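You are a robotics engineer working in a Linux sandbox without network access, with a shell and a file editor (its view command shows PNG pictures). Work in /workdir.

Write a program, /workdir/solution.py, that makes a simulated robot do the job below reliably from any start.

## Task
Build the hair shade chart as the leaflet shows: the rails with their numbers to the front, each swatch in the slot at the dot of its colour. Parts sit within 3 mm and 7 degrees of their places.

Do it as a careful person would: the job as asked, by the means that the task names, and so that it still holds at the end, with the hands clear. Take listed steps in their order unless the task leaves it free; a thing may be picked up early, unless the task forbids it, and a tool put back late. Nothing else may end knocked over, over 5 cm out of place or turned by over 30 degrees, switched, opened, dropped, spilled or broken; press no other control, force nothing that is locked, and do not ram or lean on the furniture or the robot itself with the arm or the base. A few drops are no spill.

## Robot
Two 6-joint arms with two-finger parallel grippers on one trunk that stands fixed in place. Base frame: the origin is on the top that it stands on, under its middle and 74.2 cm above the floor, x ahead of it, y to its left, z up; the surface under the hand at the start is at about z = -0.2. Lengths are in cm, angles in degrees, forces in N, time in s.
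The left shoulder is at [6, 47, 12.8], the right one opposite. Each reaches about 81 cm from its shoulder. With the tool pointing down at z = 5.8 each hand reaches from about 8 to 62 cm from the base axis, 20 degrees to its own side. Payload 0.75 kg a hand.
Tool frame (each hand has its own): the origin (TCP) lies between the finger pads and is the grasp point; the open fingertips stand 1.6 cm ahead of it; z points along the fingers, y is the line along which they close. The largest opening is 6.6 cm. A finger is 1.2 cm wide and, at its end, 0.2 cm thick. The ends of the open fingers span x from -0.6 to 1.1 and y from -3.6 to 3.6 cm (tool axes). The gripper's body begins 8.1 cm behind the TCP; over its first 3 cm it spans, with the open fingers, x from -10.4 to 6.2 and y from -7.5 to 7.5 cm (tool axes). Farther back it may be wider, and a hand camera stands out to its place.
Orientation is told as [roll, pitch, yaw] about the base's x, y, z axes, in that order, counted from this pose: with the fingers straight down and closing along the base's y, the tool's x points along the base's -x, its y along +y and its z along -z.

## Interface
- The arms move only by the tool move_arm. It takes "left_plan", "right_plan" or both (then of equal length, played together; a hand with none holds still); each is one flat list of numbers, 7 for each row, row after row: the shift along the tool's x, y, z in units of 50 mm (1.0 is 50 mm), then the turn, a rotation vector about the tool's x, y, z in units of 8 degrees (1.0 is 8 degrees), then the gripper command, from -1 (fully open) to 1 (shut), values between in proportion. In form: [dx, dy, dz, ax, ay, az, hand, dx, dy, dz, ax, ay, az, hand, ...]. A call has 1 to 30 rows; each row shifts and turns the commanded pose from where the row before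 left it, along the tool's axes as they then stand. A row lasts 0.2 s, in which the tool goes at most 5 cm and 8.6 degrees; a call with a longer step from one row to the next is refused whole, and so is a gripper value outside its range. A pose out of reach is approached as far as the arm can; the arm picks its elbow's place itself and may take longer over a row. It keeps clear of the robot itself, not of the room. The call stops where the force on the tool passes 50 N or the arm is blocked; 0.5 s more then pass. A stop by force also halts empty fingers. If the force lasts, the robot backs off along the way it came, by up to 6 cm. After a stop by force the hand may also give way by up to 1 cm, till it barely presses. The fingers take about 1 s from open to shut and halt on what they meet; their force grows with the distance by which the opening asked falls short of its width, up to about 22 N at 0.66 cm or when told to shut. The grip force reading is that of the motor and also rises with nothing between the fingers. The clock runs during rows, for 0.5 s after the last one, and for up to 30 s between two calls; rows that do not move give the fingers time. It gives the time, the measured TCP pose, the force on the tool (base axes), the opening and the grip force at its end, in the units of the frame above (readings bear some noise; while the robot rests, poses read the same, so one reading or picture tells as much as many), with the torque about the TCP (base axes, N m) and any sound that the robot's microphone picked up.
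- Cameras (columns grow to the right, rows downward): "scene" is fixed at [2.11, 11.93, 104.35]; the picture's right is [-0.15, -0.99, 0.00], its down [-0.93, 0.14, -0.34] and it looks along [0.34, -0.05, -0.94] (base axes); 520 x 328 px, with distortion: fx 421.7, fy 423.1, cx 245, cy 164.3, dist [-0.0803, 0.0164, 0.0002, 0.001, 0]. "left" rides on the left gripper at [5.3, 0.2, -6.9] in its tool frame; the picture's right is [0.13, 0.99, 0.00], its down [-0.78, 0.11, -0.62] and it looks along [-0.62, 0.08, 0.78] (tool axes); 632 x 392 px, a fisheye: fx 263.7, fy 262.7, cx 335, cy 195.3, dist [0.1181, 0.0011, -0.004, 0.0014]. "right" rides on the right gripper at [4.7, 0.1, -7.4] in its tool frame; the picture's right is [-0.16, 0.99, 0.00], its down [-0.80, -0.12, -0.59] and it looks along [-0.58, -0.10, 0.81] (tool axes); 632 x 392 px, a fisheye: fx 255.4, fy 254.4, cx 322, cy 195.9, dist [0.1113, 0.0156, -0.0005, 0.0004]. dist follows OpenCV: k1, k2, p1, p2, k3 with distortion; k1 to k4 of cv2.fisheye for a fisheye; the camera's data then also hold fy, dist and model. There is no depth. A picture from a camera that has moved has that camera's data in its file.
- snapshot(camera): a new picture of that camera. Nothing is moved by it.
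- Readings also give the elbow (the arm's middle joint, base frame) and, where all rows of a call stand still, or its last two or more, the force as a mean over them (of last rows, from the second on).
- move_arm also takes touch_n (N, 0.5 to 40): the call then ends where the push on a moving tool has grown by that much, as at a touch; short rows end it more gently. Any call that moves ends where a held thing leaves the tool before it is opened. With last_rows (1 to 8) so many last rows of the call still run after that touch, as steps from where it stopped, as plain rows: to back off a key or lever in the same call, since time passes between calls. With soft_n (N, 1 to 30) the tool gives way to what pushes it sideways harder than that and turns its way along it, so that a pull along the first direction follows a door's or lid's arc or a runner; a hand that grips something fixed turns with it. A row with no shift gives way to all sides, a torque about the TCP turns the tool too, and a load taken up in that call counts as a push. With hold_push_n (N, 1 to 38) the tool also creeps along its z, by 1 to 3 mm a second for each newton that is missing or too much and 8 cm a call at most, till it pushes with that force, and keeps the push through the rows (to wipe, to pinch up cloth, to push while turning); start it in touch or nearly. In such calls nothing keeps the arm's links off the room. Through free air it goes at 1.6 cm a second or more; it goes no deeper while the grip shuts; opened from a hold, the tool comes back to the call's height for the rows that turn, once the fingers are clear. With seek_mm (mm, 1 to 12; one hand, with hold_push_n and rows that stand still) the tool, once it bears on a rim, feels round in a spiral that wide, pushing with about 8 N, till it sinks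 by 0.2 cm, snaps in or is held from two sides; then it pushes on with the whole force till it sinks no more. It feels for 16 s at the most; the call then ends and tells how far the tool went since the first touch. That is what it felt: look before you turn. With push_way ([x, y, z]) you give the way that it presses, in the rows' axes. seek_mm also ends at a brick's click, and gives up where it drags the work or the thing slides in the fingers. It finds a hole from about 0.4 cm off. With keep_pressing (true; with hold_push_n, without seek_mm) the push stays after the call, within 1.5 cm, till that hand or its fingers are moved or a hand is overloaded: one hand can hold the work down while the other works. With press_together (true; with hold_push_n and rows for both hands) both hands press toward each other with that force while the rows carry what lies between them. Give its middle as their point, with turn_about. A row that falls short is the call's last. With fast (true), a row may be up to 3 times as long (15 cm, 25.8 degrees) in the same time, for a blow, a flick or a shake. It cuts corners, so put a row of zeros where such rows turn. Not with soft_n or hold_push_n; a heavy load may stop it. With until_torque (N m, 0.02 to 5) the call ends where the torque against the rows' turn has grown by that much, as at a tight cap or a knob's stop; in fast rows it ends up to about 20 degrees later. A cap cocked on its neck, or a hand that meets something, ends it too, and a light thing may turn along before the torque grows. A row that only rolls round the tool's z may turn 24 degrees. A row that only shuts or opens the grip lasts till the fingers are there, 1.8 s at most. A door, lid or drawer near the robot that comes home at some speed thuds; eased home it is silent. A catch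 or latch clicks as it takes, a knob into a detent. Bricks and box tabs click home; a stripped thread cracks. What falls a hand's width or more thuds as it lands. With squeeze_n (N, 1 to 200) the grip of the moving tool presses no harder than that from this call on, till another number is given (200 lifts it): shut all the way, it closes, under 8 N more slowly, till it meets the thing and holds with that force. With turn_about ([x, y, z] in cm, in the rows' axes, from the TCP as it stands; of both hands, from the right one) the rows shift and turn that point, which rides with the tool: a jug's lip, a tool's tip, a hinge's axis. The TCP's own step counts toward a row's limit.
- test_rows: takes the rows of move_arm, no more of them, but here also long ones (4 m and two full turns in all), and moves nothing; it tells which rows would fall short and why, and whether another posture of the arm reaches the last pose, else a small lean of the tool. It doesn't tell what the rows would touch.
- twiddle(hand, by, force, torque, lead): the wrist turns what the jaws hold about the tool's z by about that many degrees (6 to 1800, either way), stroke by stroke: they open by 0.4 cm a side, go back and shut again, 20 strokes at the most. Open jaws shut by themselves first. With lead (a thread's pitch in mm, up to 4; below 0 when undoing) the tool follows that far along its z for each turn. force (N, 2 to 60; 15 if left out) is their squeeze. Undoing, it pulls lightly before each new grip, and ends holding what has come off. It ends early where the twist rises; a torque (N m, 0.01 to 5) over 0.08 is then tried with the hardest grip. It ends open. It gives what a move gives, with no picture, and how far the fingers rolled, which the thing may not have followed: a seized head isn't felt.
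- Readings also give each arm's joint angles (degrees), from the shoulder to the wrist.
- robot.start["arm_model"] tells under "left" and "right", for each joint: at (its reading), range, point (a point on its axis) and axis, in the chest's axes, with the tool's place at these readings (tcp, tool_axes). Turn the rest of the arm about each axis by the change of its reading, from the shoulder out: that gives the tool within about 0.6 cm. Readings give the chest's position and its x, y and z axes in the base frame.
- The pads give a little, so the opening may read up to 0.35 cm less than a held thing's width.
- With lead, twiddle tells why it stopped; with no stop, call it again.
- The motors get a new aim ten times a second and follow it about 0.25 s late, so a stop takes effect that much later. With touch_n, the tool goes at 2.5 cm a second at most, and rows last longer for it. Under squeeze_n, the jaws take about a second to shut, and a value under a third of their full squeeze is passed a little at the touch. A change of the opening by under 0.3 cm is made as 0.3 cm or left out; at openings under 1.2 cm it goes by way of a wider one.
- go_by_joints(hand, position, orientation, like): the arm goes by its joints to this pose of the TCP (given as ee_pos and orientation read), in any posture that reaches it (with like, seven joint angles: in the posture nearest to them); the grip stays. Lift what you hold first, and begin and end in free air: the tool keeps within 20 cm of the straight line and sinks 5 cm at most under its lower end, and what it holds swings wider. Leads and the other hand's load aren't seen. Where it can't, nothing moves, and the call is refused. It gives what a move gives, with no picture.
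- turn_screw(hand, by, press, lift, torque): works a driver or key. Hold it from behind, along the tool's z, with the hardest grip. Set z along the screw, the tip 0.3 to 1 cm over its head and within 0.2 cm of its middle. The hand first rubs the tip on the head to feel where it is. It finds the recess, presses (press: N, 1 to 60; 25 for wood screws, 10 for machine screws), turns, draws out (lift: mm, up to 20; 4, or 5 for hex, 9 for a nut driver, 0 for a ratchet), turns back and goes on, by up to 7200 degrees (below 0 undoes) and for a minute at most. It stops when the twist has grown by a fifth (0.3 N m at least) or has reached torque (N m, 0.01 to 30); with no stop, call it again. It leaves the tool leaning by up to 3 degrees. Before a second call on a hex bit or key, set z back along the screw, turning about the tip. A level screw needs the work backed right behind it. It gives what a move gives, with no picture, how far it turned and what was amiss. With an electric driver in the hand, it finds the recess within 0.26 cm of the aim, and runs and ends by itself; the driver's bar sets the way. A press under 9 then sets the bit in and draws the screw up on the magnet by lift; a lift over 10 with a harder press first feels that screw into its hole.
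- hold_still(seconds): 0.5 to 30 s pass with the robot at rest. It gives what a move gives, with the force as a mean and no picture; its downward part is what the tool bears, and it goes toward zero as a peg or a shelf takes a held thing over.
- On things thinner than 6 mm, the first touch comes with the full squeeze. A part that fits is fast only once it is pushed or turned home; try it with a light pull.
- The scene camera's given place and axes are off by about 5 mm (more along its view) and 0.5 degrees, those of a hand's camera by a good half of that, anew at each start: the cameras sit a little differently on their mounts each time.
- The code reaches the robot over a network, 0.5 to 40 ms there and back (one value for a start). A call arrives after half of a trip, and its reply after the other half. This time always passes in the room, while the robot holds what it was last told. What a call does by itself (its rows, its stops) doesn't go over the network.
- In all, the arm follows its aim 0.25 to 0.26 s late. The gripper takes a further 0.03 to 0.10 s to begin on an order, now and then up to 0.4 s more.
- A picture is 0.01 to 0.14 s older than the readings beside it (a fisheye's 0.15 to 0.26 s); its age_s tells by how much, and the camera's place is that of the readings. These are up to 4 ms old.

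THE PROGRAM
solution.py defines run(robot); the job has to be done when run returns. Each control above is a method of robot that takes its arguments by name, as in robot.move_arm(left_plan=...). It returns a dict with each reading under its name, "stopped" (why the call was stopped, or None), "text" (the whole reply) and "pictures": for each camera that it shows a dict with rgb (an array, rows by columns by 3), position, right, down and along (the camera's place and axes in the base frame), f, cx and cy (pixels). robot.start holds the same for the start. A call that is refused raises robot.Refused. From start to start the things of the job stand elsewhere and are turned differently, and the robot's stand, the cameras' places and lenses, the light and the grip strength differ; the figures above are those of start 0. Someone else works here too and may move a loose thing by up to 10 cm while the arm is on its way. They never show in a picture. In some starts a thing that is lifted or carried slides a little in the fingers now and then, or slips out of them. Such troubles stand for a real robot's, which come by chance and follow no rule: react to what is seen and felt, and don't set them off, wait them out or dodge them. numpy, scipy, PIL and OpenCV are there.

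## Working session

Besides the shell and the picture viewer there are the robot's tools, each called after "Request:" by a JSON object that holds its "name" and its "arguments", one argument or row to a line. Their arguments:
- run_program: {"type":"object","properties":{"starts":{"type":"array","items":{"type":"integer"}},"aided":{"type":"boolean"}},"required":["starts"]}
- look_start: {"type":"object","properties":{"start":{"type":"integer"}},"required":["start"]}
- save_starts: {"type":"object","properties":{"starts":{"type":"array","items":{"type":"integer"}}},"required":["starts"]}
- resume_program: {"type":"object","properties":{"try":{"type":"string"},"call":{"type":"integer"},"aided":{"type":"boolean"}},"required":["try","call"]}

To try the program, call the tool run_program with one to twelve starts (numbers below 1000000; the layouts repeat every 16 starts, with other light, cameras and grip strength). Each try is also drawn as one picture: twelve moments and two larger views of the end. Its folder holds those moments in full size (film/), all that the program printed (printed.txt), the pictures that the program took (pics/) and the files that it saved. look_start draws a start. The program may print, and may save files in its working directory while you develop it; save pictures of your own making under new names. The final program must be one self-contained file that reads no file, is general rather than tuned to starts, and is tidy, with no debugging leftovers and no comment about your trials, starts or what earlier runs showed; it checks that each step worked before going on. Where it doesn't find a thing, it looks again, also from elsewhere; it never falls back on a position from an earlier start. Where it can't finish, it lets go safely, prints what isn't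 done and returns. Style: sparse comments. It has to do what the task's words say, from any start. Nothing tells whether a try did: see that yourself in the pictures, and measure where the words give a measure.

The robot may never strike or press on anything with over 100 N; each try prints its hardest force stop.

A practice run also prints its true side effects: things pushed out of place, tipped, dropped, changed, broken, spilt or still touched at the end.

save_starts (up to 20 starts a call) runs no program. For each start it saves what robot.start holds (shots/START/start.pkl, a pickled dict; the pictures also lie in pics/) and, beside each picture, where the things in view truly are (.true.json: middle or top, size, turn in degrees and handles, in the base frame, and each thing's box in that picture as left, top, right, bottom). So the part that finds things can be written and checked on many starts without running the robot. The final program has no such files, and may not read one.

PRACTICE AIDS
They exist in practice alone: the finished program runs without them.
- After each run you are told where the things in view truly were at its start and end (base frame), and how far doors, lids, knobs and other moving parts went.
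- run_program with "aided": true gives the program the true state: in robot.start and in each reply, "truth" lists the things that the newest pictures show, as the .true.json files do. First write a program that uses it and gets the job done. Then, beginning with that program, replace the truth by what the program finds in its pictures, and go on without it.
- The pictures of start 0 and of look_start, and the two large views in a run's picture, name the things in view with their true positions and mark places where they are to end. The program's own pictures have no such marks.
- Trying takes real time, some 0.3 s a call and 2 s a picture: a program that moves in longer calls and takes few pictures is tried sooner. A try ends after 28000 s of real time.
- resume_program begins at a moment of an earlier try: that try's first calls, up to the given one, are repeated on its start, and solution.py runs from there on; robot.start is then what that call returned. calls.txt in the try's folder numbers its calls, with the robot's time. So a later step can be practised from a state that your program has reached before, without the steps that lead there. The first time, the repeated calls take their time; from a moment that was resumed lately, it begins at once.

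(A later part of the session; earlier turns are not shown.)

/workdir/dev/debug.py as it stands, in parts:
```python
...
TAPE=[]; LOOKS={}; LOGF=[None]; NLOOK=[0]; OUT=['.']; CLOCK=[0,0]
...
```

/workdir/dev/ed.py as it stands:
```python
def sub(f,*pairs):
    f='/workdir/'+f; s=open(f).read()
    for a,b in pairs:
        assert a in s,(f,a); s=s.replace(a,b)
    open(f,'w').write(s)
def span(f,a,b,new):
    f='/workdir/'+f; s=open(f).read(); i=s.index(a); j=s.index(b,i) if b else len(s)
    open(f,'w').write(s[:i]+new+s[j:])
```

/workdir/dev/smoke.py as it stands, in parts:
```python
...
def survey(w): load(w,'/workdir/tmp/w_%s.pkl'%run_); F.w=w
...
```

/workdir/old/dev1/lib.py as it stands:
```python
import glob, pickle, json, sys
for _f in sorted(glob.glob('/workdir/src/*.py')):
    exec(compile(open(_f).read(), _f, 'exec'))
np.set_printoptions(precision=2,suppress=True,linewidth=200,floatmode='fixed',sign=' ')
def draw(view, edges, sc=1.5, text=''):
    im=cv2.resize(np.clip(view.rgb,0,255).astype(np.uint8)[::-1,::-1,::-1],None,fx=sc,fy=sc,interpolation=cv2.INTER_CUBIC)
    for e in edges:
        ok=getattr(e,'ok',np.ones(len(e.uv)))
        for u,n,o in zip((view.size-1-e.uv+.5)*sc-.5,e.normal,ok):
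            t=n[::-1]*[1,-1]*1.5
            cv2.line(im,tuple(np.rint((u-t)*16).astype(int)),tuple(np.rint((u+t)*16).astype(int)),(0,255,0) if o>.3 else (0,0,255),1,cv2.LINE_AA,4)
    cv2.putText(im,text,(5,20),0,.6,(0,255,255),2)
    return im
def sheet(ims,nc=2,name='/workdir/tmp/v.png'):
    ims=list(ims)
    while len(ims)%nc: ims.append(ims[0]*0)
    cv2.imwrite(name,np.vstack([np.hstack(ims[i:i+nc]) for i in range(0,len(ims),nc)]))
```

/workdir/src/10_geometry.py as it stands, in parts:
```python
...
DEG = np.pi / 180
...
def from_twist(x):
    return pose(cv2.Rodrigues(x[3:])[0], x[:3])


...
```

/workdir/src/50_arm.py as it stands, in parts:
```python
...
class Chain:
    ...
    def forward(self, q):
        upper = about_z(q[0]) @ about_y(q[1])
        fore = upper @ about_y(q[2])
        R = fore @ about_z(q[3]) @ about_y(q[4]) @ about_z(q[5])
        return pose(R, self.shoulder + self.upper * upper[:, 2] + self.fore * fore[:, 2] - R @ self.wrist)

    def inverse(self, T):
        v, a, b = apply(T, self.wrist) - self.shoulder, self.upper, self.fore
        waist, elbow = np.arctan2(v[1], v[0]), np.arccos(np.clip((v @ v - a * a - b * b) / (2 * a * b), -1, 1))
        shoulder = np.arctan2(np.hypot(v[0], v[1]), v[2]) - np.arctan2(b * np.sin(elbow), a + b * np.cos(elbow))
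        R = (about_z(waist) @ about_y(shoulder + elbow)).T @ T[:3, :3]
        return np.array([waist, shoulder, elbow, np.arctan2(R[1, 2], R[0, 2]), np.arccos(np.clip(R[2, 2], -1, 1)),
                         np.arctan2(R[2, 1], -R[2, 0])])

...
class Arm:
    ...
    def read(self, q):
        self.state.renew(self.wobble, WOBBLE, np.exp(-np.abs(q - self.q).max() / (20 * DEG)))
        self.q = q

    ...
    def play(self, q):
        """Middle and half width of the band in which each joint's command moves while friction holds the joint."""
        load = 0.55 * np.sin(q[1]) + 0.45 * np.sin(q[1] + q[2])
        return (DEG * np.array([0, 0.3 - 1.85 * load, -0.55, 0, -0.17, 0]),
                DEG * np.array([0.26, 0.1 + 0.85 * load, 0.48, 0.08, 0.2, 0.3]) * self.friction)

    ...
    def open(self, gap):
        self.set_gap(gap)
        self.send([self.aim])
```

```bash
cd /workdir && cat src/60_find.py
```

```text
# ---------------------------------------------------------------- finding the things

# Colour of each shade's dot and of its tuft, by rail from the front to the back.
SHADES = {
    'natural': {'black': ((51, 44, 44), (13, 13, 14)), 'brown': ((112, 70, 50), (48, 28, 19)),
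                'gold': ((197, 143, 70), (93, 60, 20)), 'beige': ((220, 188, 149), (131, 107, 77)),
                'white': ((235, 222, 211), (139, 134, 128))},
    'warm': {'red': ((188, 49, 55), (89, 13, 16)), 'orange': ((232, 117, 55), (124, 43, 12)),
             'yellow': ((241, 209, 78), (134, 106, 16)), 'pink': ((238, 143, 181), (145, 68, 97)),
             'cream': ((238, 222, 187), (134, 120, 89))},
    'cool': {'purple': ((134, 69, 168), (48, 18, 75)), 'blue': ((65, 101, 191), (16, 28, 87)),
             'teal': ((53, 176, 177), (10, 79, 83)), 'green': ((88, 168, 78), (23, 75, 21)),
             'grey': ((176, 171, 173), (74, 75, 79))}}
DOT_COLOURS, TUFT_COLOURS = np.array([c for rail in SHADES.values() for c in rail.values()]).transpose(1, 0, 2)


def viewpoint(x, y, z, yaw=0, pitch=0):
    return shift((x, y, z)) @ turn(EZ, yaw) @ turn(EY, pitch) @ DOWN


def find_stand(world, arm):
    """Sets the chart frame on the large dark patch that the stand's edges fit."""
    view, state = arm.snapshot(), world.state
    bright = np.clip(cv2.blur(view.rgb.mean(2), (3, 3)) / np.percentile(view.rgb, 75), 0.2, 0.55)
    free = open_pixels(view, [(finger_shape(arm.gap, 1.03), inv(arm.mount))])
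    inside = [(x, y, z) for x, z in ((-6, 1.3), (-3.5, 1.3), (0, 3.3), (4, 5.3), (8, 6.8)) for y in range(-11, 12, 2)]
    around = [(-9.5, y, 0) for y in range(-12, 13, 2)] + [(x, y, 0) for x in range(-7, 4, 2) for y in (-14.3, 14.3)]
    places = flat_poses(np.arange(20, 48, 0.8), np.arange(-18, 22, 0.8), np.arange(-24, 25, 3))
    merit = 0
    for points, sign in ((inside, -1), (around, 1)):
        T = inv(view.read) @ places
        at = view.pixel(view.project(np.einsum('nij,kj->nki', T[:, :3, :3], np.array(points) * 0.97) + T[:, None, :3, 3]))
        merit += sign * np.where(free[at], bright[at], 0.375).mean(1)
    before, trials = (state.x.copy(), state.P.copy()), []
    for place in distinct(places, merit, 2.0, 4):
        world.origin, state.x, state.P = inv(shift(0.4 * EZ) @ place), before[0].copy(), before[1].copy()
        world.fuse(view, arm)
        trials.append((world.stand.match, world.origin, state.x, state.P))
    match, world.origin, state.x, state.P = max(trials, key=lambda trial: trial[0])
    if match < 0.5:
        state.x, state.P = before
    return match >= 0.5


def flat_poses(xs, ys, yaws, lying=np.eye(4)):
    poses = np.array([turn(EZ, yaw) @ lying for yaw in yaws])[None].repeat(len(xs) * len(ys), 0)
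    poses[:, :, :2, 3] += np.array(list(product(xs, ys)))[:, None]
    return poses.reshape(-1, 4, 4)


def distinct(poses, merit, apart, count):
    """The best poses, no two of them alike."""
    poses, kept = poses[np.argsort(-merit)[:200 * count]], []
    while len(poses) and len(kept) < count:
        kept.append(poses[0])
        change = poses - poses[0]
        poses = poses[(np.linalg.norm(change[:, :3, 3], axis=1) > apart) | (np.abs(change[:, :3, :3]).max((1, 2)) > 1.2)]
    return np.array(kept)


def open_pixels(view, screens):
    """The picture without what stands close before the lens, given in the camera's frame."""
    free = view.free.copy()
    for shape, T in screens:
        for frame in shape.frames:
            cv2.fillConvexPoly(free, cv2.convexHull(view.project(apply(T, frame)).astype(np.int32)), 0)
    return free > 0


def likeness(shape, poses, views, tolerance, share=1.0):
    """How well the pictures' edges fit the shape at each pose, to within so many cm."""
    rows = shape.rows[RANDOM.random(len(shape.rows)) < share]
    good, total = np.zeros((2, len(poses)))
    for view, part in product(views, np.array_split(np.arange(len(poses)), len(poses) // 3000 + 1)):
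        if view.beside_fingers is None:
            view.beside_fingers = open_pixels(view, [(s, inv(view.camera) @ T) for s, T in view.screens[:1]])
        T = inv(view.camera) @ poses[part]
        i, k = np.nonzero(facing(rows, -np.einsum('nij,ni->nj', T[:, :3, :3], T[:, :3, 3])))
        P = np.einsum('nij,nj->ni', T[i, :3, :3], rows[k, :3]) + T[i, :3, 3]
        uv = view.project(P)
        ok = view.beside_fingers[view.pixel(uv)]
        i, k, P, uv = i[ok], k[ok], P[ok], uv[ok]
        tangent, inward = (view.project(P + 0.1 * np.einsum('nij,nj->ni', T[i, :3, :3], rows[k, c:c + 3])) - uv
                           for c in (3, 6))
        d = view.chamfer(uv, across(tangent, inward), rows[k, 15])
        d /= np.maximum(1.8, tolerance * view.focal[0] / np.linalg.norm(P, axis=1))
        weight = np.minimum(np.linalg.norm(tangent, axis=1) * 2.5, 1)
        good[part] += np.bincount(i, weight / (1 + d ** 2), len(part))
        total[part] += np.bincount(i, weight, len(part))
    return good / (total + 15 * share)


def improve(shape, poses, views, sigma, rounds=6, tries=14):
    """Lets each pose climb to the best fit near it; the moves are about the shape's middle."""
    middle, n = shape.frames[0].mean(0), len(poses)
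    for size in 0.7 ** np.arange(rounds):
        moves = RANDOM.normal(size=(n * tries, 6)) * sigma * size
        moves[::tries] = 0
        trials = poses.repeat(tries, 0)
        turned = Rotation.from_rotvec(moves[:, 3:]).as_matrix() @ trials[:, :3, :3]
        trials[:, :3, 3] += moves[:, :3] + (trials[:, :3, :3] - turned) @ middle
        trials[:, :3, :3] = turned
        merit = likeness(shape, trials, views, sigma[0] * size).reshape(n, tries)
        poses = trials[np.arange(n) * tries + merit.argmax(1)]
    return poses, merit.max(1)


def fit(shape, T, views, screens, sigma):
    """Refines a pose in pictures whose cameras are known; also tells which part of its edges was found."""
    first, edges = T, [e for view in views for e in visible_edges(view, [(shape, T)], screens) if e]
    for reach in (4, 3, 2, 2):
        here = shift(T[:3, 3])
        A, moved = adjoint(here), to_twist(inv(here) @ T @ inv(first) @ here)
        for e in edges:
            e.project(T).measure(reach)
        H = sum((A.T @ e.information @ A for e in edges), np.diag(sigma ** -2.0))
        T = here @ from_twist(np.linalg.solve(H, sum(A.T @ e.pull for e in edges) - moved / sigma ** 2)) @ inv(here) @ T
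    return T, sum(e.found for e in edges) / (sum(e.expected for e in edges) + 8)


def outside(points, planes):
    """About how far each point lies outside a convex solid."""
    return (points @ planes[:, :3].T + planes[:, 3]).max(-1)


def overlap(a, A, b, B):
    inner = apply(inv(B) @ A, np.vstack([0.7 * frame + 0.3 * frame.mean(0) for frame in a.frames]))
    return any(outside(inner, planes).min() < 0 for planes in b.solids)


def scan(shape, poses, views, screens, step, yaw_step, count):
    """Poses of the shape that the pictures bear out, with their match, the best first and none overlapping."""
    poses = distinct(poses, likeness(shape, poses, views, 0.6 * step, 0.35), 1.5 * step, 12 + 8 * count)
    poses = distinct(*improve(shape, poses, views, spread(0.5 * step, 0, 0, 0.5 * yaw_step)), 2 * step, 6 + 2 * count)
    found = []
    for T, match in sorted((fit(shape, T, views, screens, 3 * RESTING) for T in poses), key=lambda f: -f[1]):
        if not any(overlap(shape, T, shape, other) for other, _ in found):
            found.append((T, match))
    return found


def colour_costs(known, seen):
    """How unlike each known colour is to each seen one, whatever the exposure and the colour cast."""
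    def features(colours):
        logs = np.log(colours / colours.mean(0) + 0.15)
        return logs - 0.8 * logs.mean(1, keepdims=True)
    return ((features(known)[:, None] - features(np.array(seen))) ** 2).sum(2)


def colour_of(T, points, normals, views, screens):
    samples = []
    for view in views:
        shown = (unit(apply(inv(T), view.camera[:3, 3]) - points) * normals).sum(1) > 0.35
        samples.extend(colours_at(view, apply(T, points[shown]), screens))
    return np.median(samples, 0) if samples else np.full(3, 100.0)


def find_sign(world, views):
    poses = flat_poses(np.arange(0, 24), np.arange(18, 40), np.arange(-24, 25, 4))
    T, match = scan(SIGN, np.vstack([poses, poses @ turn(EZ, 180)]), views, world.placed(), 1, 4, 1)[0]
    if match > 0.6:
        world.sign.put(T, RESTING)
    return match > 0.6


def find_rails(world, views):
    """Finds the rails, tells them apart by their dots and gives each swatch the slot at its dot."""
    poses = flat_poses(np.arange(-18, 14), np.arange(20, 39), np.arange(-24, 25, 4))
    found = scan(RAIL, np.vstack([poses, poses @ turn(EZ, 180)]), views, world.placed(), 1, 4, 3)
    found = [T for T, match in found[:3] if match > 0.6]
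    if len(found) < 3:
        return False
    patch = np.array([(DOT_X + x, y, RAIL_HEIGHT) for x, y in product((-0.15, 0.15), repeat=2)])
    dots = [colour_of(T, patch + slot * EY, EZ, views, world.placed()) for T in found for slot in SLOTS]
    costs = colour_costs(DOT_COLOURS, dots).reshape(3, 5, 3, 5).transpose(0, 2, 1, 3)
    for i, j in zip(*linear_sum_assignment([[c[linear_sum_assignment(c)].sum() for c in row] for row in costs])):
        world.rails[i].put(found[j], RESTING)
        for swatch, slot in zip(world.rows[i], linear_sum_assignment(costs[i, j])[1]):
            swatch.seat = SLOTS[slot] - SLOT_DEPTH * EZ
    return True


def find_swatches(world, views):
    poses = flat_poses(np.arange(-15, 17, 0.6), np.arange(-46, -13, 0.6), (0,))
    found = [T for T, match in scan(SWATCH, poses, views, world.placed(), 0.6, 30, 15)[:15] if match > 0.5]
    if len(found) < 15:
        return False
    surface = [v.reshape(-1, 3) for v in tuft_surface(np.arange(24)[:, None] * np.pi / 12, np.linspace(4.2, 6.6, 5))]
    tufts = [colour_of(T, *surface, views, [(SWATCH, other) for other in found]) for T in found]
    for swatch, j in zip(world.swatches, linear_sum_assignment(colour_costs(TUFT_COLOURS, tufts))[1]):
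        swatch.put(found[j], RESTING)
    return True


def tour(world, arm, stops):
    views = []
    for stop in stops:
        arm.go(viewpoint(*stop))
        views.append(world.look(arm))
    return views


def survey(world):
    """Finds everything and, on the way, the errors of both arms."""
    left, right = world.arms
    right.jump((24, -30, 26), (0, 0, 0))
    for x, y in ((27, 7), (22, 14), (24, 1), (32, 12)):
        left.jump((x, y, 25), (0, 0, 0))
        if find_stand(world, left):
            break
    else:
        raise Setback('the stand was not found')
    for arm, finders, stops in (
            (left, (find_sign, find_rails), [(-6, 12, 22, -30), (-2, 14, 21, -80), (0, 31, 21, -90), (-8, 32, 20, -40),
                                             (-12, 29, 19), (-3, 24, 21, 10)]),
            (right, (find_swatches,), [(-8, -18, 23, 20), (-2, -16, 19, 80), (0, -32, 20, 85), (-9, -36, 18, 30),
                                       (-12, -28, 18), (-4, -23, 19, -15), (2, -30, 19)])):
        views = tour(world, arm, stops)
        arm.sight_fingers(views)
        views = views[2:]
        more = [(x, y * arm.side, 18, -yaw * arm.side) for x, y, yaw in
                ((3, 34, 50), (-9, 22, -20), (-14, 33, 15), (5, 23, 10), (-5, 38, 70), (-5, 29, 0))]
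        for finder in finders:
            while not finder(world, views):
                if not more:
                    raise Setback(f'not all the parts on the {arm.name} were found')
                views += tour(world, arm, [more.pop(), more.pop()])
```

```bash
cd /workdir && cat src/80_job.py dev/debug.py dev/x4.py dev/mk.sh dev/smoke.py
```

```text
# ---------------------------------------------------------------- handling

NUDGED = spread(0.15, 0.02, 1.5, 3)
SLID = np.array([0.06, 0.01, 0.06, 0.7 * DEG, 2.5 * DEG, 0.2 * DEG])


def travel(world, arm, goal):
    arm.go(*route(world, arm, goal))


def park(world, arm):
    goal = viewpoint(-8, 36 * arm.side, 20, -70 * arm.side)
    if np.linalg.norm((goal - arm.hand())[:3, 3]) > 3:
        travel(world, arm, goal)


def bring(thing, *poses, speed=0.5, free=True):
    thing.holder.go(*[T @ inv(thing.local()) for T in poses], speed=speed, free=free)


def holding(arm, hold):
    return abs(arm.gap * arm.world.scale() + 0.1 - hold.width) < 0.15 + 0.15 * hold.width


def watch(world, thing, hold):
    """Sees how the part lies in the fingers now."""
    arm = thing.holder
    if not holding(arm, hold):
        raise Setback('it slipped from the fingers')
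    world.loosen([thing], SLID, arm.tips())
    view = world.look(arm)
    if thing.match < 0.5:
        world.loosen([thing], SLID * (10, 1, 10, 3, 6, 1), arm.tips())
        world.fuse(view, arm)


def take(world, plan, thing):
    arm, hold = plan.arm, plan.hold
    depth = hold.depth(thing.shape, thing.pose())
    arm.set_gap(hold.gap + 1)
    travel(world, arm, hold.hand(arm, shift((depth + 1.5) * EZ) @ thing.pose()))
    world.look(arm)
    if thing.match < 0.5:
        raise Setback('it is not where it was')
    arm.set_gap(hold.gap)
    for height in (depth + 0.4, min(0.6 * depth, 1), 0):
        arm.go(hold.hand(arm, shift(height * EZ) @ thing.pose()), speed=0.5)
    arm.open(0)
    if not holding(arm, hold):
        raise Setback('the fingers missed it')
    world.loosen([thing], NUDGED, shift(thing.pose()[:3, 3]))
    world.look(arm)
    thing.pass_to(arm)
    thing.clamp(hold.grip)
    bring(thing, shift(2.8 * EZ) @ thing.pose())
    watch(world, thing, hold)


def release(world, plan, thing, rest):
    """Lets go of a part that should come to rest at this pose, and withdraws the hand."""
    arm = plan.arm
    rise = plan.hold.depth(thing.shape, thing.pose()) + 1.5
    arm.open(plan.hold.gap)
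    thing.put(rest, spread(0.1, 0.3, 1.5, 1.5))
    arm.go(shift(rise * EZ) @ arm.hand(), speed=0.8)
    world.look(arm)


def set_down(world, plan, thing):
    travel(world, plan.arm, shift(2 * EZ) @ plan.spot @ inv(thing.local()))
    watch(world, thing, plan.hold)
    bring(thing, shift(0.5 * EZ) @ plan.spot)
    bring(thing, shift(-0.08 * EZ) @ plan.spot, speed=0.2, free=False)
    release(world, plan, thing, plan.spot)


def swinging(thing, first, last, reach, count):
    """Poses from first to last between which the wrist swings the part to and fro along x."""
    arm, poses = thing.holder, []
    wrist = apply(inv(thing.local()), arm.chain.wrist * arm.world.scale())
    for i in range(count if reach else 0):
        swing = turn(EY, (-1) ** i * reach / wrist[2] / DEG)
        poses.append(first @ from_twist(to_twist(inv(first) @ last) * (i + 1) / count) @ shift(wrist) @ swing @ shift(-wrist))
    return poses + [last]


def engage(world, plan, thing, fit, attempt):
    """One go at getting all the lead points through their mouths."""
    slant = max(plan.roll, fit.slant[0]), fit.slant[1]
    swing = fit.swing * min(1 + attempt / 2, 2)

    def at(aside, height, tilt=slant):
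        return fit.pose(thing.home(), aside, height, tilt)

    def push(*poses, speed):
        bring(thing, *poses, speed=speed, free=False)
        world.loosen(world.family(world.stand), spread(0.06, 0, 0, 0.25), world.stand.pose())
        world.loosen(world.family(thing.parent), spread(0.02, 0, 0, 0.1), thing.parent.pose())

    for height in (0.6, 0.4, 0.3, 0.25):
        bring(thing, at(fit.landing, height))
        if np.abs(fit.miss(thing)[0, :2] - fit.landing).max() < fit.aim:
            break
    push(*swinging(thing, at(fit.landing, 0.2), at(fit.landing, -0.3), swing, 6),
         at(fit.stop * (1 + attempt / 5), -0.55), at(fit.stop / 3, -0.8), speed=0.2)
    if len(fit.leads) > 1:
        watch(world, thing, plan.hold)
        if fit.miss(thing)[0, 2] > -0.15:
            return False
    aside = np.clip(fit.miss(thing)[0, :2], -np.abs(fit.stop), np.abs(fit.stop))
    push(*swinging(thing, at(aside, -0.8), at(aside, -fit.depth(plan.roll), (plan.roll, 0)), swing, 6), speed=0.4)
    watch(world, thing, plan.hold)
    return fit.miss(thing)[:, 2].max() < -0.33


def insert(world, plan, thing):
    arm, fit = plan.arm, fit_of(thing.shape, plan.arm)

    def above():
        return fit.pose(thing.home(), fit.landing, 1.3, (max(plan.roll, fit.slant[0]), fit.slant[1]))

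    travel(world, arm, above() @ inv(thing.local()))
    for attempt in range(6):
        watch(world, thing, plan.hold)
        if engage(world, plan, thing, fit, attempt):
            thing.mounted = True
            return release(world, plan, thing, thing.home())
        bring(thing, shift((0.6 - fit.miss(thing)[:, 2].min()) * EZ) @ thing.pose(), above())
    raise Setback('it does not go in')


def at_home(thing):
    off = inv(thing.home()) @ thing.pose()
    return np.linalg.norm(off[:3, 3]) < 0.25 and np.linalg.norm(to_twist(off)[3:]) < 5 * DEG


def carry(world, plan, thing):
    park(world, world.other(plan.arm))
    take(world, plan, thing)
    (insert if plan.spot is None else set_down)(world, plan, thing)


def install(world, thing):
    for _ in range(3):
        carry(world, plan_step(world, thing), thing)
        if thing.mounted:
            return


def build(world):
    survey(world)
    for thing in [world.sign] + world.rails:
        install(world, thing)
    for row in world.rows[::-1]:
        row = sorted(row, key=lambda swatch: -swatch.seat[1])
        far = 0
        while far < len(row) and plan_step(world, row[far]).spot is not None:
            far += 1
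        for swatch in row[:far][::-1] + row[far:]:
            install(world, swatch)
    for arm in world.arms:
        park(world, arm)

# ---- development only
import pickle, traceback, os
np.set_printoptions(precision=2,suppress=True,linewidth=200,floatmode='fixed',sign=' ')
TAPE=[]; LOOKS={}; LOGF=[None]; NLOOK=[0]; OUT=['.']; CLOCK=[0,0]
def log(*a):
    if LOGF[0] is None: LOGF[0]=open(OUT[0]+'/log.txt','w')
    print('[%d]'%CLOCK[1],*[('%.2f'%v if isinstance(v,(float,np.floating)) else v) for v in a],file=LOGF[0],flush=True)
class Rec:
    def __init__(s,r): s.r=r; s.start=r.start; s.Refused=r.Refused; TAPE.append(('start',{},s.pack(r.start)))
    def pack(s,r):
        d=dict(r); d['pictures']={k:{**v,'rgb':cv2.imencode('.png',v['rgb'])[1]} for k,v in (r.get('pictures') or {}).items()}; return d
    def __getattr__(s,n):
        def f(**k):
            CLOCK[1]+=1
            r=getattr(s.r,n)(**k); TAPE.append((n,k,s.pack(r))); CLOCK[0]=r.get('time_s',CLOCK[0])
            extra=[l for l in r['text'].split('\n') if not l.startswith(('time_s','left_','right_','chest','left joints allow','right joints allow'))]
            if n!='snapshot' and (r['stopped'] or extra): log('REPLY',n,r['stopped'],' | '.join(extra)[:400])
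            return r
        return f
def draw(view, edges, sc=1.5, text=''):
    im=cv2.resize(np.clip(view.rgb,0,255).astype(np.uint8)[::-1,::-1,::-1],None,fx=sc,fy=sc,interpolation=cv2.INTER_CUBIC)
    for e in edges:
        ok=getattr(e,'ok',np.ones(len(e.uv)))
        for u,n,o in zip((view.size-1-e.uv+.5)*sc-.5,e.normal,ok):
            t=n[::-1]*[1,-1]*1.5
            cv2.line(im,tuple(np.rint((u-t)*16).astype(int)),tuple(np.rint((u+t)*16).astype(int)),(0,255,0) if o>.3 else (0,0,255),1,cv2.LINE_AA,4)
    cv2.putText(im,text,(5,20),0,.6,(0,255,255),2)
    return im
_look=World.look
def _dlook(s,arm):
    t=time.process_time(); v=_look(s,arm); n=CLOCK[1]
    cv2.imwrite(OUT[0]+'/v%04d.jpg'%n,draw(v,v.edges.values(),1.5,'%d %s'%(n,arm.name)),[1,88])
    log('look',arm.name,'stand %.2f'%s.stand.match,*['%s %.2f/%d'%(t.name.split()[0],t.match,t.seen) for t in s.known() if t is not s.stand and (t.holder or (t.seen>12 and t.match<.5))])
    LOOKS[n]=dict(arm=arm.name,camera=v.camera,scale=s.scale(),hands={a.name:(a.hand(),a.gap,a.mount) for a in s.arms},things={t.name:(t.pose(),t.holder and t.holder.name,t.match,t.seen) for t in s.known()})
    return v
World.look=_dlook
def wrap(main):
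    def run(robot):
        t=time.time()
        try: main(Rec(robot))
        except Exception: log(traceback.format_exc()); print(traceback.format_exc()[-600:])
        finally: pickle.dump(LOOKS,open('looks.pkl','wb')); pickle.dump(GO,open('go.pkl','wb')); pickle.dump(TAPE,open('tape.pkl','wb')); log('real %.0f cpu %.0f'%(time.time()-t,time.process_time()))
    return run
def save(w,name):
    pickle.dump(dict(x=w.state.x,P=w.state.P,origin=w.origin,things=[(t.rest,t.seat,t.mounted,t.holder and t.holder.name) for t in w.things],
        arms=[{k:getattr(a,k) for k in ('q','aim','grip','friction','way','joints','zero','mount','gap')}|{'ch':a.chain.__dict__} for a in w.arms]),open(name,'wb'))
def load(w,name):
    d=pickle.load(open(name,'rb')); w.state.x,w.state.P,w.origin=d['x'],d['P'],d['origin']
    for t,(t.rest,t.seat,t.mounted,h) in zip(w.things,d['things']): t.holder=h and getattr(w,h)
    for a,v in zip(w.arms,d['arms']): a.chain.__dict__.update(v.pop('ch')); a.__dict__.update(v)
    return w
def pstr(p):
    if p.hold is None: return 'none'
    h=p.hold
    return '%s c%.1f %s w%.1f sp%.1f lean %d cam %d roll %d %s'%(p.arm.name,p.cost,h.grip[:3,3].round(1).tolist(),h.width,h.gap-h.width,h.lean,h.camera,p.roll,'' if p.spot is None else 'spot %s tilt %d'%(p.spot[:3,3],tilt_of(p.spot)))
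def tw(T): return to_twist(T)/[1,1,1,DEG,DEG,DEG]
def rel(arm, hold, T): return tw(inv(arm.hand() @ inv(hold.hand(arm, np.eye(4))) @ hold.grip) @ T @ hold.grip)
def around(name,before=None,after=None,owner=None):
    f=getattr(owner,name) if owner else globals()[name]
    def g(*a,**k):
        if before: before(*a,**k)
        r=f(*a,**k)
        if after: after(r,*a,**k)
        return r
    if owner: setattr(owner,name,g)
    else: globals()[name]=g
GO=[]
def _ago(r,a,*goals,speed=2.5,free=True):
    GO[-1].update(want=a.joints_for(goals[-1]),got=a.joints,speed=speed,free=free)
    t=[t for t in a.world.things if t.holder is a]
    tq=[x for x in TAPE[-5:] if x[0]=='move_arm'][-1][2][a.name+'_ft_torque']
    m=t and fit_of(t[0].shape,a).miss(t[0])
    if t and abs(m).max()<4: log('  air ' if free else '  push',*m,a.force.tolist(),*([] if free else [tq]))
    elif speed<1: log('  go',(a.tips()-goals[-1]@shift(TIP*a.world.scale()))[:3,3],a.force.tolist())
around('go',lambda a,*g,**k:GO.append(dict(call=CLOCK[1],arm=a.name,start=a.joints,way=a.way,fr=a.friction.copy(),n=len(g))),_ago,Arm)
around('watch',None,lambda r,w,t,h:log('watch',t.holder.gap*w.scale(),t.match,rel(t.holder,h,t.pose())))
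around('engage',None,lambda r,*a:log('IN' if r else 'OUT'))
around('carry',lambda w,p,t:(save(w,'w%d.pkl'%CLOCK[1]),log('=====',t.name,pstr(p))))
around('release',None,lambda r,w,p,t,rest:log('placed',t.match,tw(inv(rest)@t.pose()),'stand',tw(w.stand.pose())[[0,1,5]]))
def main(robot): build(World(robot))
run=wrap(main)
#!/bin/bash
cd /workdir; cat src/*.py dev/debug.py "$@" > solution.py; python3 -c "exec(open('solution.py').read())"
# runs main() of a dev script against a fake robot that follows commands exactly; pictures tell nothing
exec(open('/workdir/dev/lib.py').read())
exec(open(sys.argv[1]).read())
run_=sys.argv[2] if len(sys.argv)>2 else RUNS[3]
class Fake:
    class Refused(Exception): pass
    def __init__(s): s.start=Replay(run_).start; s.w=None
    def move_arm(s,**k):
        r=dict(s.start); r['pictures']={}; r['text']='time_s'; r['stopped']=None
        for a in s.w.arms:
            if a.name+'_plan' in k: assert len(k[a.name+'_plan'])<=210
            c=a.chain.inverse(a.aim); m,h=a.play(c); q=np.clip(a.joints,c-m-h,c-m+h); T=a.chain.forward(q)
            r[a.name+'_ee_pos']=T[:3,3]; r[a.name+'_orientation']=Rotation.from_matrix((T@DOWN)[:3,:3]).as_euler('xyz',degrees=True)
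            r[a.name+'_joint angles']=np.insert((q-a.zero)/DEG*[-a.side,1,1,-a.side,1,-a.side],2,0)
            r[a.name+'_finger_gap']=max((1-a.grip)*3.3,getattr(a,'fake',0))
        return r
def survey(w): load(w,'/workdir/tmp/w_%s.pkl'%run_); F.w=w
def _l(s,arm):
    CLOCK[1]+=1
    for t in s.things: t.match,t.seen=1,50
World.look=_l
holding=lambda a,h:True
F=Fake(); os.chdir('/workdir/tmp/out'); main(Rec(F))
```

```bash
cd /workdir && cat dev/lib.py dev/t5.py dev/ed.py dev/lg.sh dev/v.py dev/crop.py dev/tr.py; ls runs tmp | head -120
```

```text
import glob, pickle, json, sys
for _f in sorted(glob.glob('/workdir/src/*.py'))+['/workdir/dev/debug.py']:
    exec(compile(open(_f).read(), _f, 'exec'))
OUT[0]='/workdir/tmp/out'; os.makedirs(OUT[0],exist_ok=True); LOGF[0]=sys.stdout
time.sleep=lambda s:None
def unpack(r):
    d=dict(r); d['pictures']={k:{**v,'rgb':cv2.imdecode(v['rgb'],1)} for k,v in r['pictures'].items()}; return d
class Replay:
    class Refused(Exception): pass
    def __init__(s,run): s.tape=pickle.load(open(f'/workdir/runs/{run}/tape.pkl','rb')); s.start=unpack(s.tape[0][2]); s.i=0; s.last=s.start
    def __getattr__(s,n):
        def f(**k):
            while s.i+1<len(s.tape) and s.tape[s.i+1][0]!='snapshot': s.i+=1; s.last=s.tape[s.i][2]
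            if n!='snapshot': return s.last
            s.i+=1; CLOCK[1]=s.i; return unpack(s.tape[s.i][2])
        return f
def sheet(ims,nc=2,name='/workdir/tmp/v.png'):
    ims=list(ims)
    while len(ims)%nc: ims.append(ims[0]*0)
    cv2.imwrite(name,np.vstack([np.hstack(ims[i:i+nc]) for i in range(0,len(ims),nc)]))
import io
RUNS=['008_start0','008_start1','008_start2','008_start3','008_start8','009_start5','009_start7','009_start12','009_start15']
def truths(rep):
    d={}
    for n,k,r in rep.tape:
        t=r.get('truth')
        if t is None: continue
        yield n,t
def moves(run,name):
    """(call, kind, nrows, cmd joints, read joints, rotated?, force) for each move of an arm."""
    rep=Replay(run); ch=Chain(rep.start,name); aim=None; out=[]
    for i,(n,k,r) in enumerate(rep.tape):
        if n=='go_by_joints' and k['hand']==name: aim=read_pose(k['position'],k['orientation']); rows=np.ones((1,7))
        elif n=='move_arm' and name+'_plan' in k and aim is not None:
            rows=np.array(k[name+'_plan']).reshape(-1,7)
            for x in rows: aim=aim@from_twist(np.r_[x[:3]*5,x[3:6]*8*DEG])
        else: continue
        T=read_pose(r[name+'_ee_pos'],r[name+'_orientation'])
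        if r['stopped']: aim=None; continue
        out.append((i,len(rows),ch.inverse(aim)/DEG,ch.inverse(T)/DEG,bool(np.abs(rows[:,3:6]).max()>0),np.array(r[name+'_wrist_force'])))
    return out
exec(open('/workdir/dev/lib.py').read())
for run in RUNS:
    LOGF[0]=io.StringIO()
    rep=Replay(run); w=World(rep); survey(w)
    tr=[t for n,k,r in rep.tape for t in (r.get('truth') or [])]
    errs=[]
    for t in w.things[1:]:
        h={SIGN:5.35,RAIL:.88,SWATCH:3.54}[t.shape]
        p=w.to_base(t.pose()@shift(h*EZ))[:3,3]
        e=min((np.array(x['centre'])-p for x in tr),key=np.linalg.norm)
        if np.linalg.norm(e)<1.5: errs.append(e)
    print(run,len(errs),np.mean(errs,0),np.std(errs,0),''.join(str(round(2-s.seat[1]/4.408)) for s in w.swatches))
    save(w,'/workdir/tmp/w_%s.pkl'%run)
def sub(f,*pairs):
    f='/workdir/'+f; s=open(f).read()
    for a,b in pairs:
        assert a in s,(f,a); s=s.replace(a,b)
    open(f,'w').write(s)
def span(f,a,b,new):
    f='/workdir/'+f; s=open(f).read(); i=s.index(a); j=s.index(b,i) if b else len(s)
    open(f,'w').write(s[:i]+new+s[j:])
#!/bin/bash
# lg.sh RUN lo hi
grep -v ' look ' /workdir/runs/$1/log.txt | awk -v lo=$2 -v hi=$3 '{n=substr($1,2)+0; if(n>=lo && n<=hi) print}' | cut -c1-${4:-110}
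import sys,cv2,numpy as np
d=sys.argv[1]; d=d if '/' in d else 'runs/'+d; mode=sys.argv[2]; nc=int(sys.argv[3])
ims=[cv2.imread('/workdir/%s/v%04d.jpg'%(d,int(i))) for i in sys.argv[4:]]
if mode=='c':
    for im in ims: im[150:175,270:400]=im[:25,:130]
    ims=[im[150:,270:690] for im in ims]
else: ims=[cv2.resize(im,None,fx=float(mode),fy=float(mode),interpolation=cv2.INTER_AREA) for im in ims]
while len(ims)%nc: ims.append(ims[0]*0)
cv2.imwrite('/workdir/tmp/v.png',np.vstack([np.hstack(ims[i:i+nc]) for i in range(0,len(ims),nc)]))
# crop.py RUN x y z half zoom calls...
exec(open('/workdir/dev/lib.py').read())
run=sys.argv[1]; P=np.array(sys.argv[2:5],float); h=int(sys.argv[5]); z=int(sys.argv[6])
tape=pickle.load(open(f'/workdir/runs/{run}/tape.pkl','rb')); L=pickle.load(open(f'/workdir/runs/{run}/looks.pkl','rb')); ims=[]
for n in map(int,sys.argv[7:]):
    l=L[n]; v=View(unpack(tape[n][2])['pictures'][l['arm']]); uv=v.project(apply(inv(l['camera']),P))
    im=cv2.getRectSubPix(v.rgb,(2*h,2*h),tuple(map(float,uv)))[::-1,::-1,::-1]
    ims.append(cv2.resize(255*(im/255)**.7,None,fx=z,fy=z,interpolation=cv2.INTER_CUBIC))
sheet(ims,min(3,len(ims)))
# last true pose of every thing that moved
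import pickle,sys,numpy as np
t=pickle.load(open('/workdir/runs/%s/tape.pkl'%sys.argv[1],'rb'))
for i in map(int,sys.argv[2:]):
    print(i,[(x['name'][:4],x['centre'],x['yaw'],x['tilt']) for x in t[i][2].get('truth') or [] if x['foot_top_z'][0]>1.2 or x['tilt']])
runs:
002_start1
003_start0
004_start0
004_start14
004_start4
005_start17
005_start3
006_start3
007_start3
008_start0
008_start1
008_start2
008_start3
008_start8
009_start12
009_start15
009_start5
009_start7
010_start1
010_start3
010_start5
011_start3
012_start3
013_start1
013_start3
013_start5
014_start1
014_start3
014_start5
015_start12
015_start2
015_start3
015_start5
015_start7

tmp:
G.json
a1.py
a2.py
a3.py
a4.py
a5.py
a6.py
a7.py
b1.py
b2.py
b3.py
b4.py
b5.py
b6.py
b7.py
b8.py
c1.py
chain.py
col.pkl
err_14.pkl
err_4.pkl
loc_004_start0.pkl
loc_004_start14.pkl
loc_004_start4.pkl
m_left0.png
m_left1.png
m_right0.png
m_right1.png
m_scene0.png
m_scene1.png
mont.py
out
show.py
tr.py
v.png
v.py
w_008_start0.pkl
w_008_start1.pkl
w_008_start2.pkl
w_008_start3.pkl
w_008_start8.pkl
w_009_start12.pkl
w_009_start15.pkl
w_009_start5.pkl
w_009_start7.pkl
```

View /workdir/start0/pics/000_scene.png

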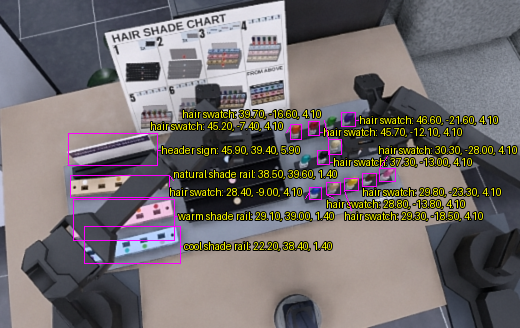

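```bash
cd /workdir && export OMP_NUM_THREADS=1 && python3 - <<'E'
exec(open('dev/ed.py').read())
sub('dev/debug.py',("    tq=[x for x in TAPE[-5:] if x[0]=='move_arm'][-1][2][a.name+'_ft_torque']\n","    tq=None if free else [x for x in TAPE[-5:] if x[0]=='move_arm'][-1][2][a.name+'_ft_torque']\n"))
sub('dev/t5.py',("w.things[1:]","w.things[2:]"))
E
time python3 dev/t5.py; time python3 dev/smoke.py dev/x4.py 008_start1 > tmp/s.txt; grep -E '=====|OUT' tmp/s.txt; tail -3 tmp/s.txt
```

```text
008_start0 17 [ 0.13 -0.37 -0.01] [ 0.24  0.13  0.02] 012340123401234
008_start1 17 [ 0.04 -0.21  0.39] [ 0.20  0.14  0.02] 012340123401234
008_start2 16 [-0.17 -0.30 -0.13] [ 0.21  0.10  0.04] 012340123401234
008_start3 16 [-0.86 -0.24  0.35] [ 0.11  0.09  0.03] 012340123401234
008_start8 16 [ 0.06 -0.01 -0.07] [ 0.17  0.06  0.02] 012340123401234
009_start5 16 [ 0.18 -0.03  0.12] [ 0.19  0.17  0.04] 012340123401234
009_start7 16 [ 0.44 -0.11  0.37] [ 0.11  0.11  0.01] 012340123401234
009_start12 16 [ 0.19 -0.17 -0.01] [ 0.16  0.09  0.03] 012340123401234
009_start15 16 [ 0.26  0.06 -0.13] [ 0.10  0.10  0.02] 012340123401234
[0] ===== header sign left c-0.2 [0.0, 0.0, 8.7] w0.5 sp2.0 lean 0 cam 1 roll 0 
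[17] OUT
[23] OUT
[29] OUT
[35] OUT
[41] OUT
[47] OUT
[47] watch 0.00 1 [ 0.00  0.00 -0.00 -0.00 -0.01 -0.00]
[47] OUT
[48]   air  [ 0.00  0.70  1.31] [ 0.00  0.65  2.70] [0.9, -0.8, 0.6]
real	1m34.351s
user	1m32.916s
sys	0m0.972s
Traceback (most recent call last):
  File "/workdir/dev/smoke.py", line 23, in <module>
    F=Fake(); os.chdir('/workdir/tmp/out'); main(Rec(F))
                                            ~~~~^^^^^^^^
  File "<string>", line 1, in main
  File "/workdir/src/80_job.py", line 153, in build
    install(world, thing)
    ~~~~~~~^^^^^^^^^^^^^^
  File "/workdir/src/80_job.py", line 145, in install
    carry(world, plan_step(world, thing), thing)
    ~~~~~^^^^^^^^^^^^^^^^^^^^^^^^^^^^^^^^^^^^^^^
  File "/workdir/dev/debug.py", line 63, in g
    r=f(*a,**k)
  File "/workdir/src/80_job.py", line 140, in carry
    (insert if plan.spot is None else set_down)(world, plan, thing)
    ~~~~~~~~~~~~~~~~~~~~~~~~~~~~~~~~~~~~~~~~~~~^^^^^^^^^^^^^^^^^^^^
  File "/workdir/src/80_job.py", line 129, in insert
    raise Setback('it does not go in')
Setback: it does not go in

real	0m0.787s
user	0m0.698s
sys	0m0.068s
```

```bash
cd /workdir && head -30 tmp/s.txt
```

```text
[0] ===== header sign left c-0.2 [0.0, 0.0, 8.7] w0.5 sp2.0 lean 0 cam 1 roll 0 
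[5]   go [ 0.00  0.00  0.00] [0.9, -0.8, 0.6]
[6]   go [ 0.00 -0.00  0.00] [0.9, -0.8, 0.6]
[7]   go [-0.00 -0.00  0.00] [0.9, -0.8, 0.6]
[10]   go [ 0.00  0.00  0.01] [0.9, -0.8, 0.6]
[11] watch 0.00 1 [ 0.00  0.00 -0.00 -0.00 -0.01 -0.00]
[12]   air  [ 0.00  0.70  1.31] [ 0.00  0.65  2.70] [0.9, -0.8, 0.6]
[13] watch 0.00 1 [ 0.00  0.00 -0.00 -0.00 -0.01 -0.00]
[14]   air  [ 0.00  0.70  0.65] [ 0.00  0.65  2.03] [0.9, -0.8, 0.6]
[16]   push [ 0.45  0.08  0.76] [ 0.46  0.05  1.76] [0.9, -0.8, 0.6] [0.03, 0.04, 0.0]
[17] watch 0.00 1 [ 0.00  0.00 -0.00 -0.00 -0.01 -0.00]
[17] OUT
[18]   air  [ 0.00  0.70  1.31] [ 0.00  0.65  2.70] [0.9, -0.8, 0.6]
[19] watch 0.00 1 [ 0.00  0.00 -0.00 -0.00 -0.01 -0.00]
[20]   air  [ 0.00  0.70  0.65] [ 0.00  0.65  2.03] [0.9, -0.8, 0.6]
[22]   push [ 0.45  0.08  0.76] [ 0.46  0.05  1.76] [0.9, -0.8, 0.6] [0.03, 0.04, 0.0]
[23] watch 0.00 1 [ 0.00  0.00 -0.00 -0.00 -0.01 -0.00]
[23] OUT
[24]   air  [ 0.00  0.70  1.31] [ 0.00  0.65  2.70] [0.9, -0.8, 0.6]
[25] watch 0.00 1 [ 0.00  0.00 -0.00 -0.00 -0.01 -0.00]
[26]   air  [ 0.00  0.70  0.65] [ 0.00  0.65  2.03] [0.9, -0.8, 0.6]
[28]   push [ 0.45  0.08  0.76] [ 0.46  0.05  1.75] [0.9, -0.8, 0.6] [0.03, 0.04, 0.0]
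[29] watch 0.00 1 [ 0.00  0.00 -0.00 -0.00 -0.01 -0.00]
[29] OUT
[30]   air  [ 0.00  0.70  1.31] [ 0.00  0.65  2.70] [0.9, -0.8, 0.6]
[31] watch 0.00 1 [ 0.00  0.00 -0.00 -0.00 -0.01 -0.00]
[32]   air  [ 0.00  0.70  0.65] [ 0.00  0.65  2.03] [0.9, -0.8, 0.6]
[34]   push [ 0.45  0.08  0.76] [ 0.46  0.05  1.75] [0.9, -0.8, 0.6] [0.03, 0.04, 0.0]
[35] watch 0.00 1 [ 0.00  0.00 -0.00 -0.00 -0.01 -0.00]
[35] OUT
```

```bash
cd /workdir && export OMP_NUM_THREADS=1 && python3 - <<'E'
exec(open('dev/ed.py').read())
span('dev/smoke.py',"            if a.name+'_plan' in k:","            r[a.name+'_ee_pos']","""            q=a.joints
            if a.name+'_plan' in k:
                assert len(k[a.name+'_plan'])<=210
                rows=np.array(k[a.name+'_plan']).reshape(-1,7); aim=AIM[a.name]
                for x in rows:
                    aim=aim@from_twist(np.r_[x[:3]*5,x[3:6]*8*DEG]); c=a.chain.inverse(aim); m,h=a.play(c); q=np.clip(q,c-m-h,c-m+h)
                AIM[a.name]=aim
            T=a.chain.forward(q)
""")
sub('dev/smoke.py',("def survey(w)","AIM={}\naround('send',lambda a,*x,**k:AIM.update({a.name:a.aim}),None,Arm)\ndef survey(w)"))
E
time python3 dev/smoke.py dev/x4.py 008_start1 > tmp/s.txt; grep -E '=====|OUT' tmp/s.txt; tail -3 tmp/s.txt
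```

```text
[0] ===== header sign left c-0.2 [0.0, 0.0, 8.7] w0.5 sp2.0 lean 0 cam 1 roll 0 
[23] ===== natural rail left c-0.5 [-1.1, 0.0, 0.8] w1.7 sp0.8 lean 0 cam 1 roll 0 
[45] ===== warm rail left c-0.5 [-1.1, 0.0, 0.8] w1.7 sp0.8 lean 0 cam 1 roll 0 
[67] ===== cool rail left c0.7 [-1.1, 0.0, 0.8] w1.7 sp0.8 lean 0 cam 1 roll 6 
[86] ===== teal swatch right c4.6 [0.0, 0.0, 2.1] w1.2 sp1.0 lean 10 cam 1 roll 0 spot [-11.50  -2.00   0.00] tilt 0
[104] ===== teal swatch left c2.1 [0.0, 0.0, 4.6] w1.2 sp1.0 lean 10 cam 1 roll 7 
[124] ===== blue swatch right c4.6 [0.0, 0.0, 2.1] w1.2 sp1.0 lean 10 cam 1 roll 0 spot [-11.50  -2.00   0.00] tilt 0
[141] ===== blue swatch left c2.1 [0.0, 0.0, 4.6] w1.2 sp1.0 lean 10 cam 1 roll 7 
[161] ===== purple swatch right c4.7 [0.0, 0.0, 2.1] w1.2 sp1.0 lean 0 cam 1 roll 0 spot [-11.50  -2.00   0.00] tilt 0
[178] ===== purple swatch left c1.7 [0.0, 0.0, 4.6] w1.2 sp1.0 lean 10 cam 1 roll 7 
[197] ===== green swatch right c3.5 [0.0, 0.0, 4.6] w1.2 sp0.6 lean 25 cam 1 roll 9 
[216] ===== grey swatch right c2.1 [0.0, 0.0, 4.6] w1.2 sp1.0 lean 10 cam 1 roll 9 
[234] ===== orange swatch right c3.9 [0.0, 0.0, 4.6] w1.2 sp1.0 lean 0 cam 1 roll 0 spot [-11.50  -2.00   0.00] tilt 0
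[250] ===== orange swatch left c-0.3 [0.0, 0.0, 2.1] w1.2 sp1.0 lean 10 cam 1 roll 3 
[269] ===== red swatch right c2.2 [0.0, 0.0, 2.1] w1.2 sp1.0 lean 10 cam 1 roll 0 spot [-11.50  -2.00   0.00] tilt 0
[286] ===== red swatch left c-0.3 [0.0, 0.0, 2.1] w1.2 sp1.0 lean 10 cam 1 roll 3 
[306] ===== yellow swatch right c0.4 [0.0, 0.0, 2.1] w1.2 sp1.0 lean 25 cam 1 roll 3 
[325] ===== pink swatch right c0.1 [0.0, 0.0, 2.1] w1.2 sp1.0 lean 18 cam 1 roll 3 
[344] ===== cream swatch right c-0.3 [0.0, 0.0, 2.1] w1.2 sp1.0 lean 10 cam 1 roll 3 
[362] ===== black swatch right c3.2 [0.0, 0.0, 4.6] w1.2 sp1.0 lean 32 cam 1 roll 9 
[381] ===== brown swatch right c0.4 [0.0, 0.0, 2.1] w1.2 sp1.0 lean 25 cam 1 roll 3 
[402] ===== gold swatch right c-0.5 [0.0, 0.0, 2.1] w1.2 sp1.0 lean 18 cam 1 roll 0 
[422] ===== beige swatch right c-0.9 [0.0, 0.0, 2.1] w1.2 sp1.0 lean 10 cam 1 roll 0 
[441] ===== white swatch right c-0.9 [0.0, 0.0, 2.1] w1.2 sp1.0 lean 10 cam 1 roll 0 
[456] IN
[458]   go [ 0.01 -0.00  0.03] [0.3, 0.0, 0.7]
[459] placed 1 [ 0.00  0.00  0.00  0.00  0.00  0.00] stand [ 0.03 -0.00 -0.02]
real	0m9.513s
user	0m9.390s
sys	0m0.067s
```

```bash
cd /workdir && bash dev/mk.sh dev/x4.py && df -h /workdir | tail -1 && du -sh runs
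```

```text
/dev/vda        252G  2.9G   79G   4% /
1.4G	runs
```

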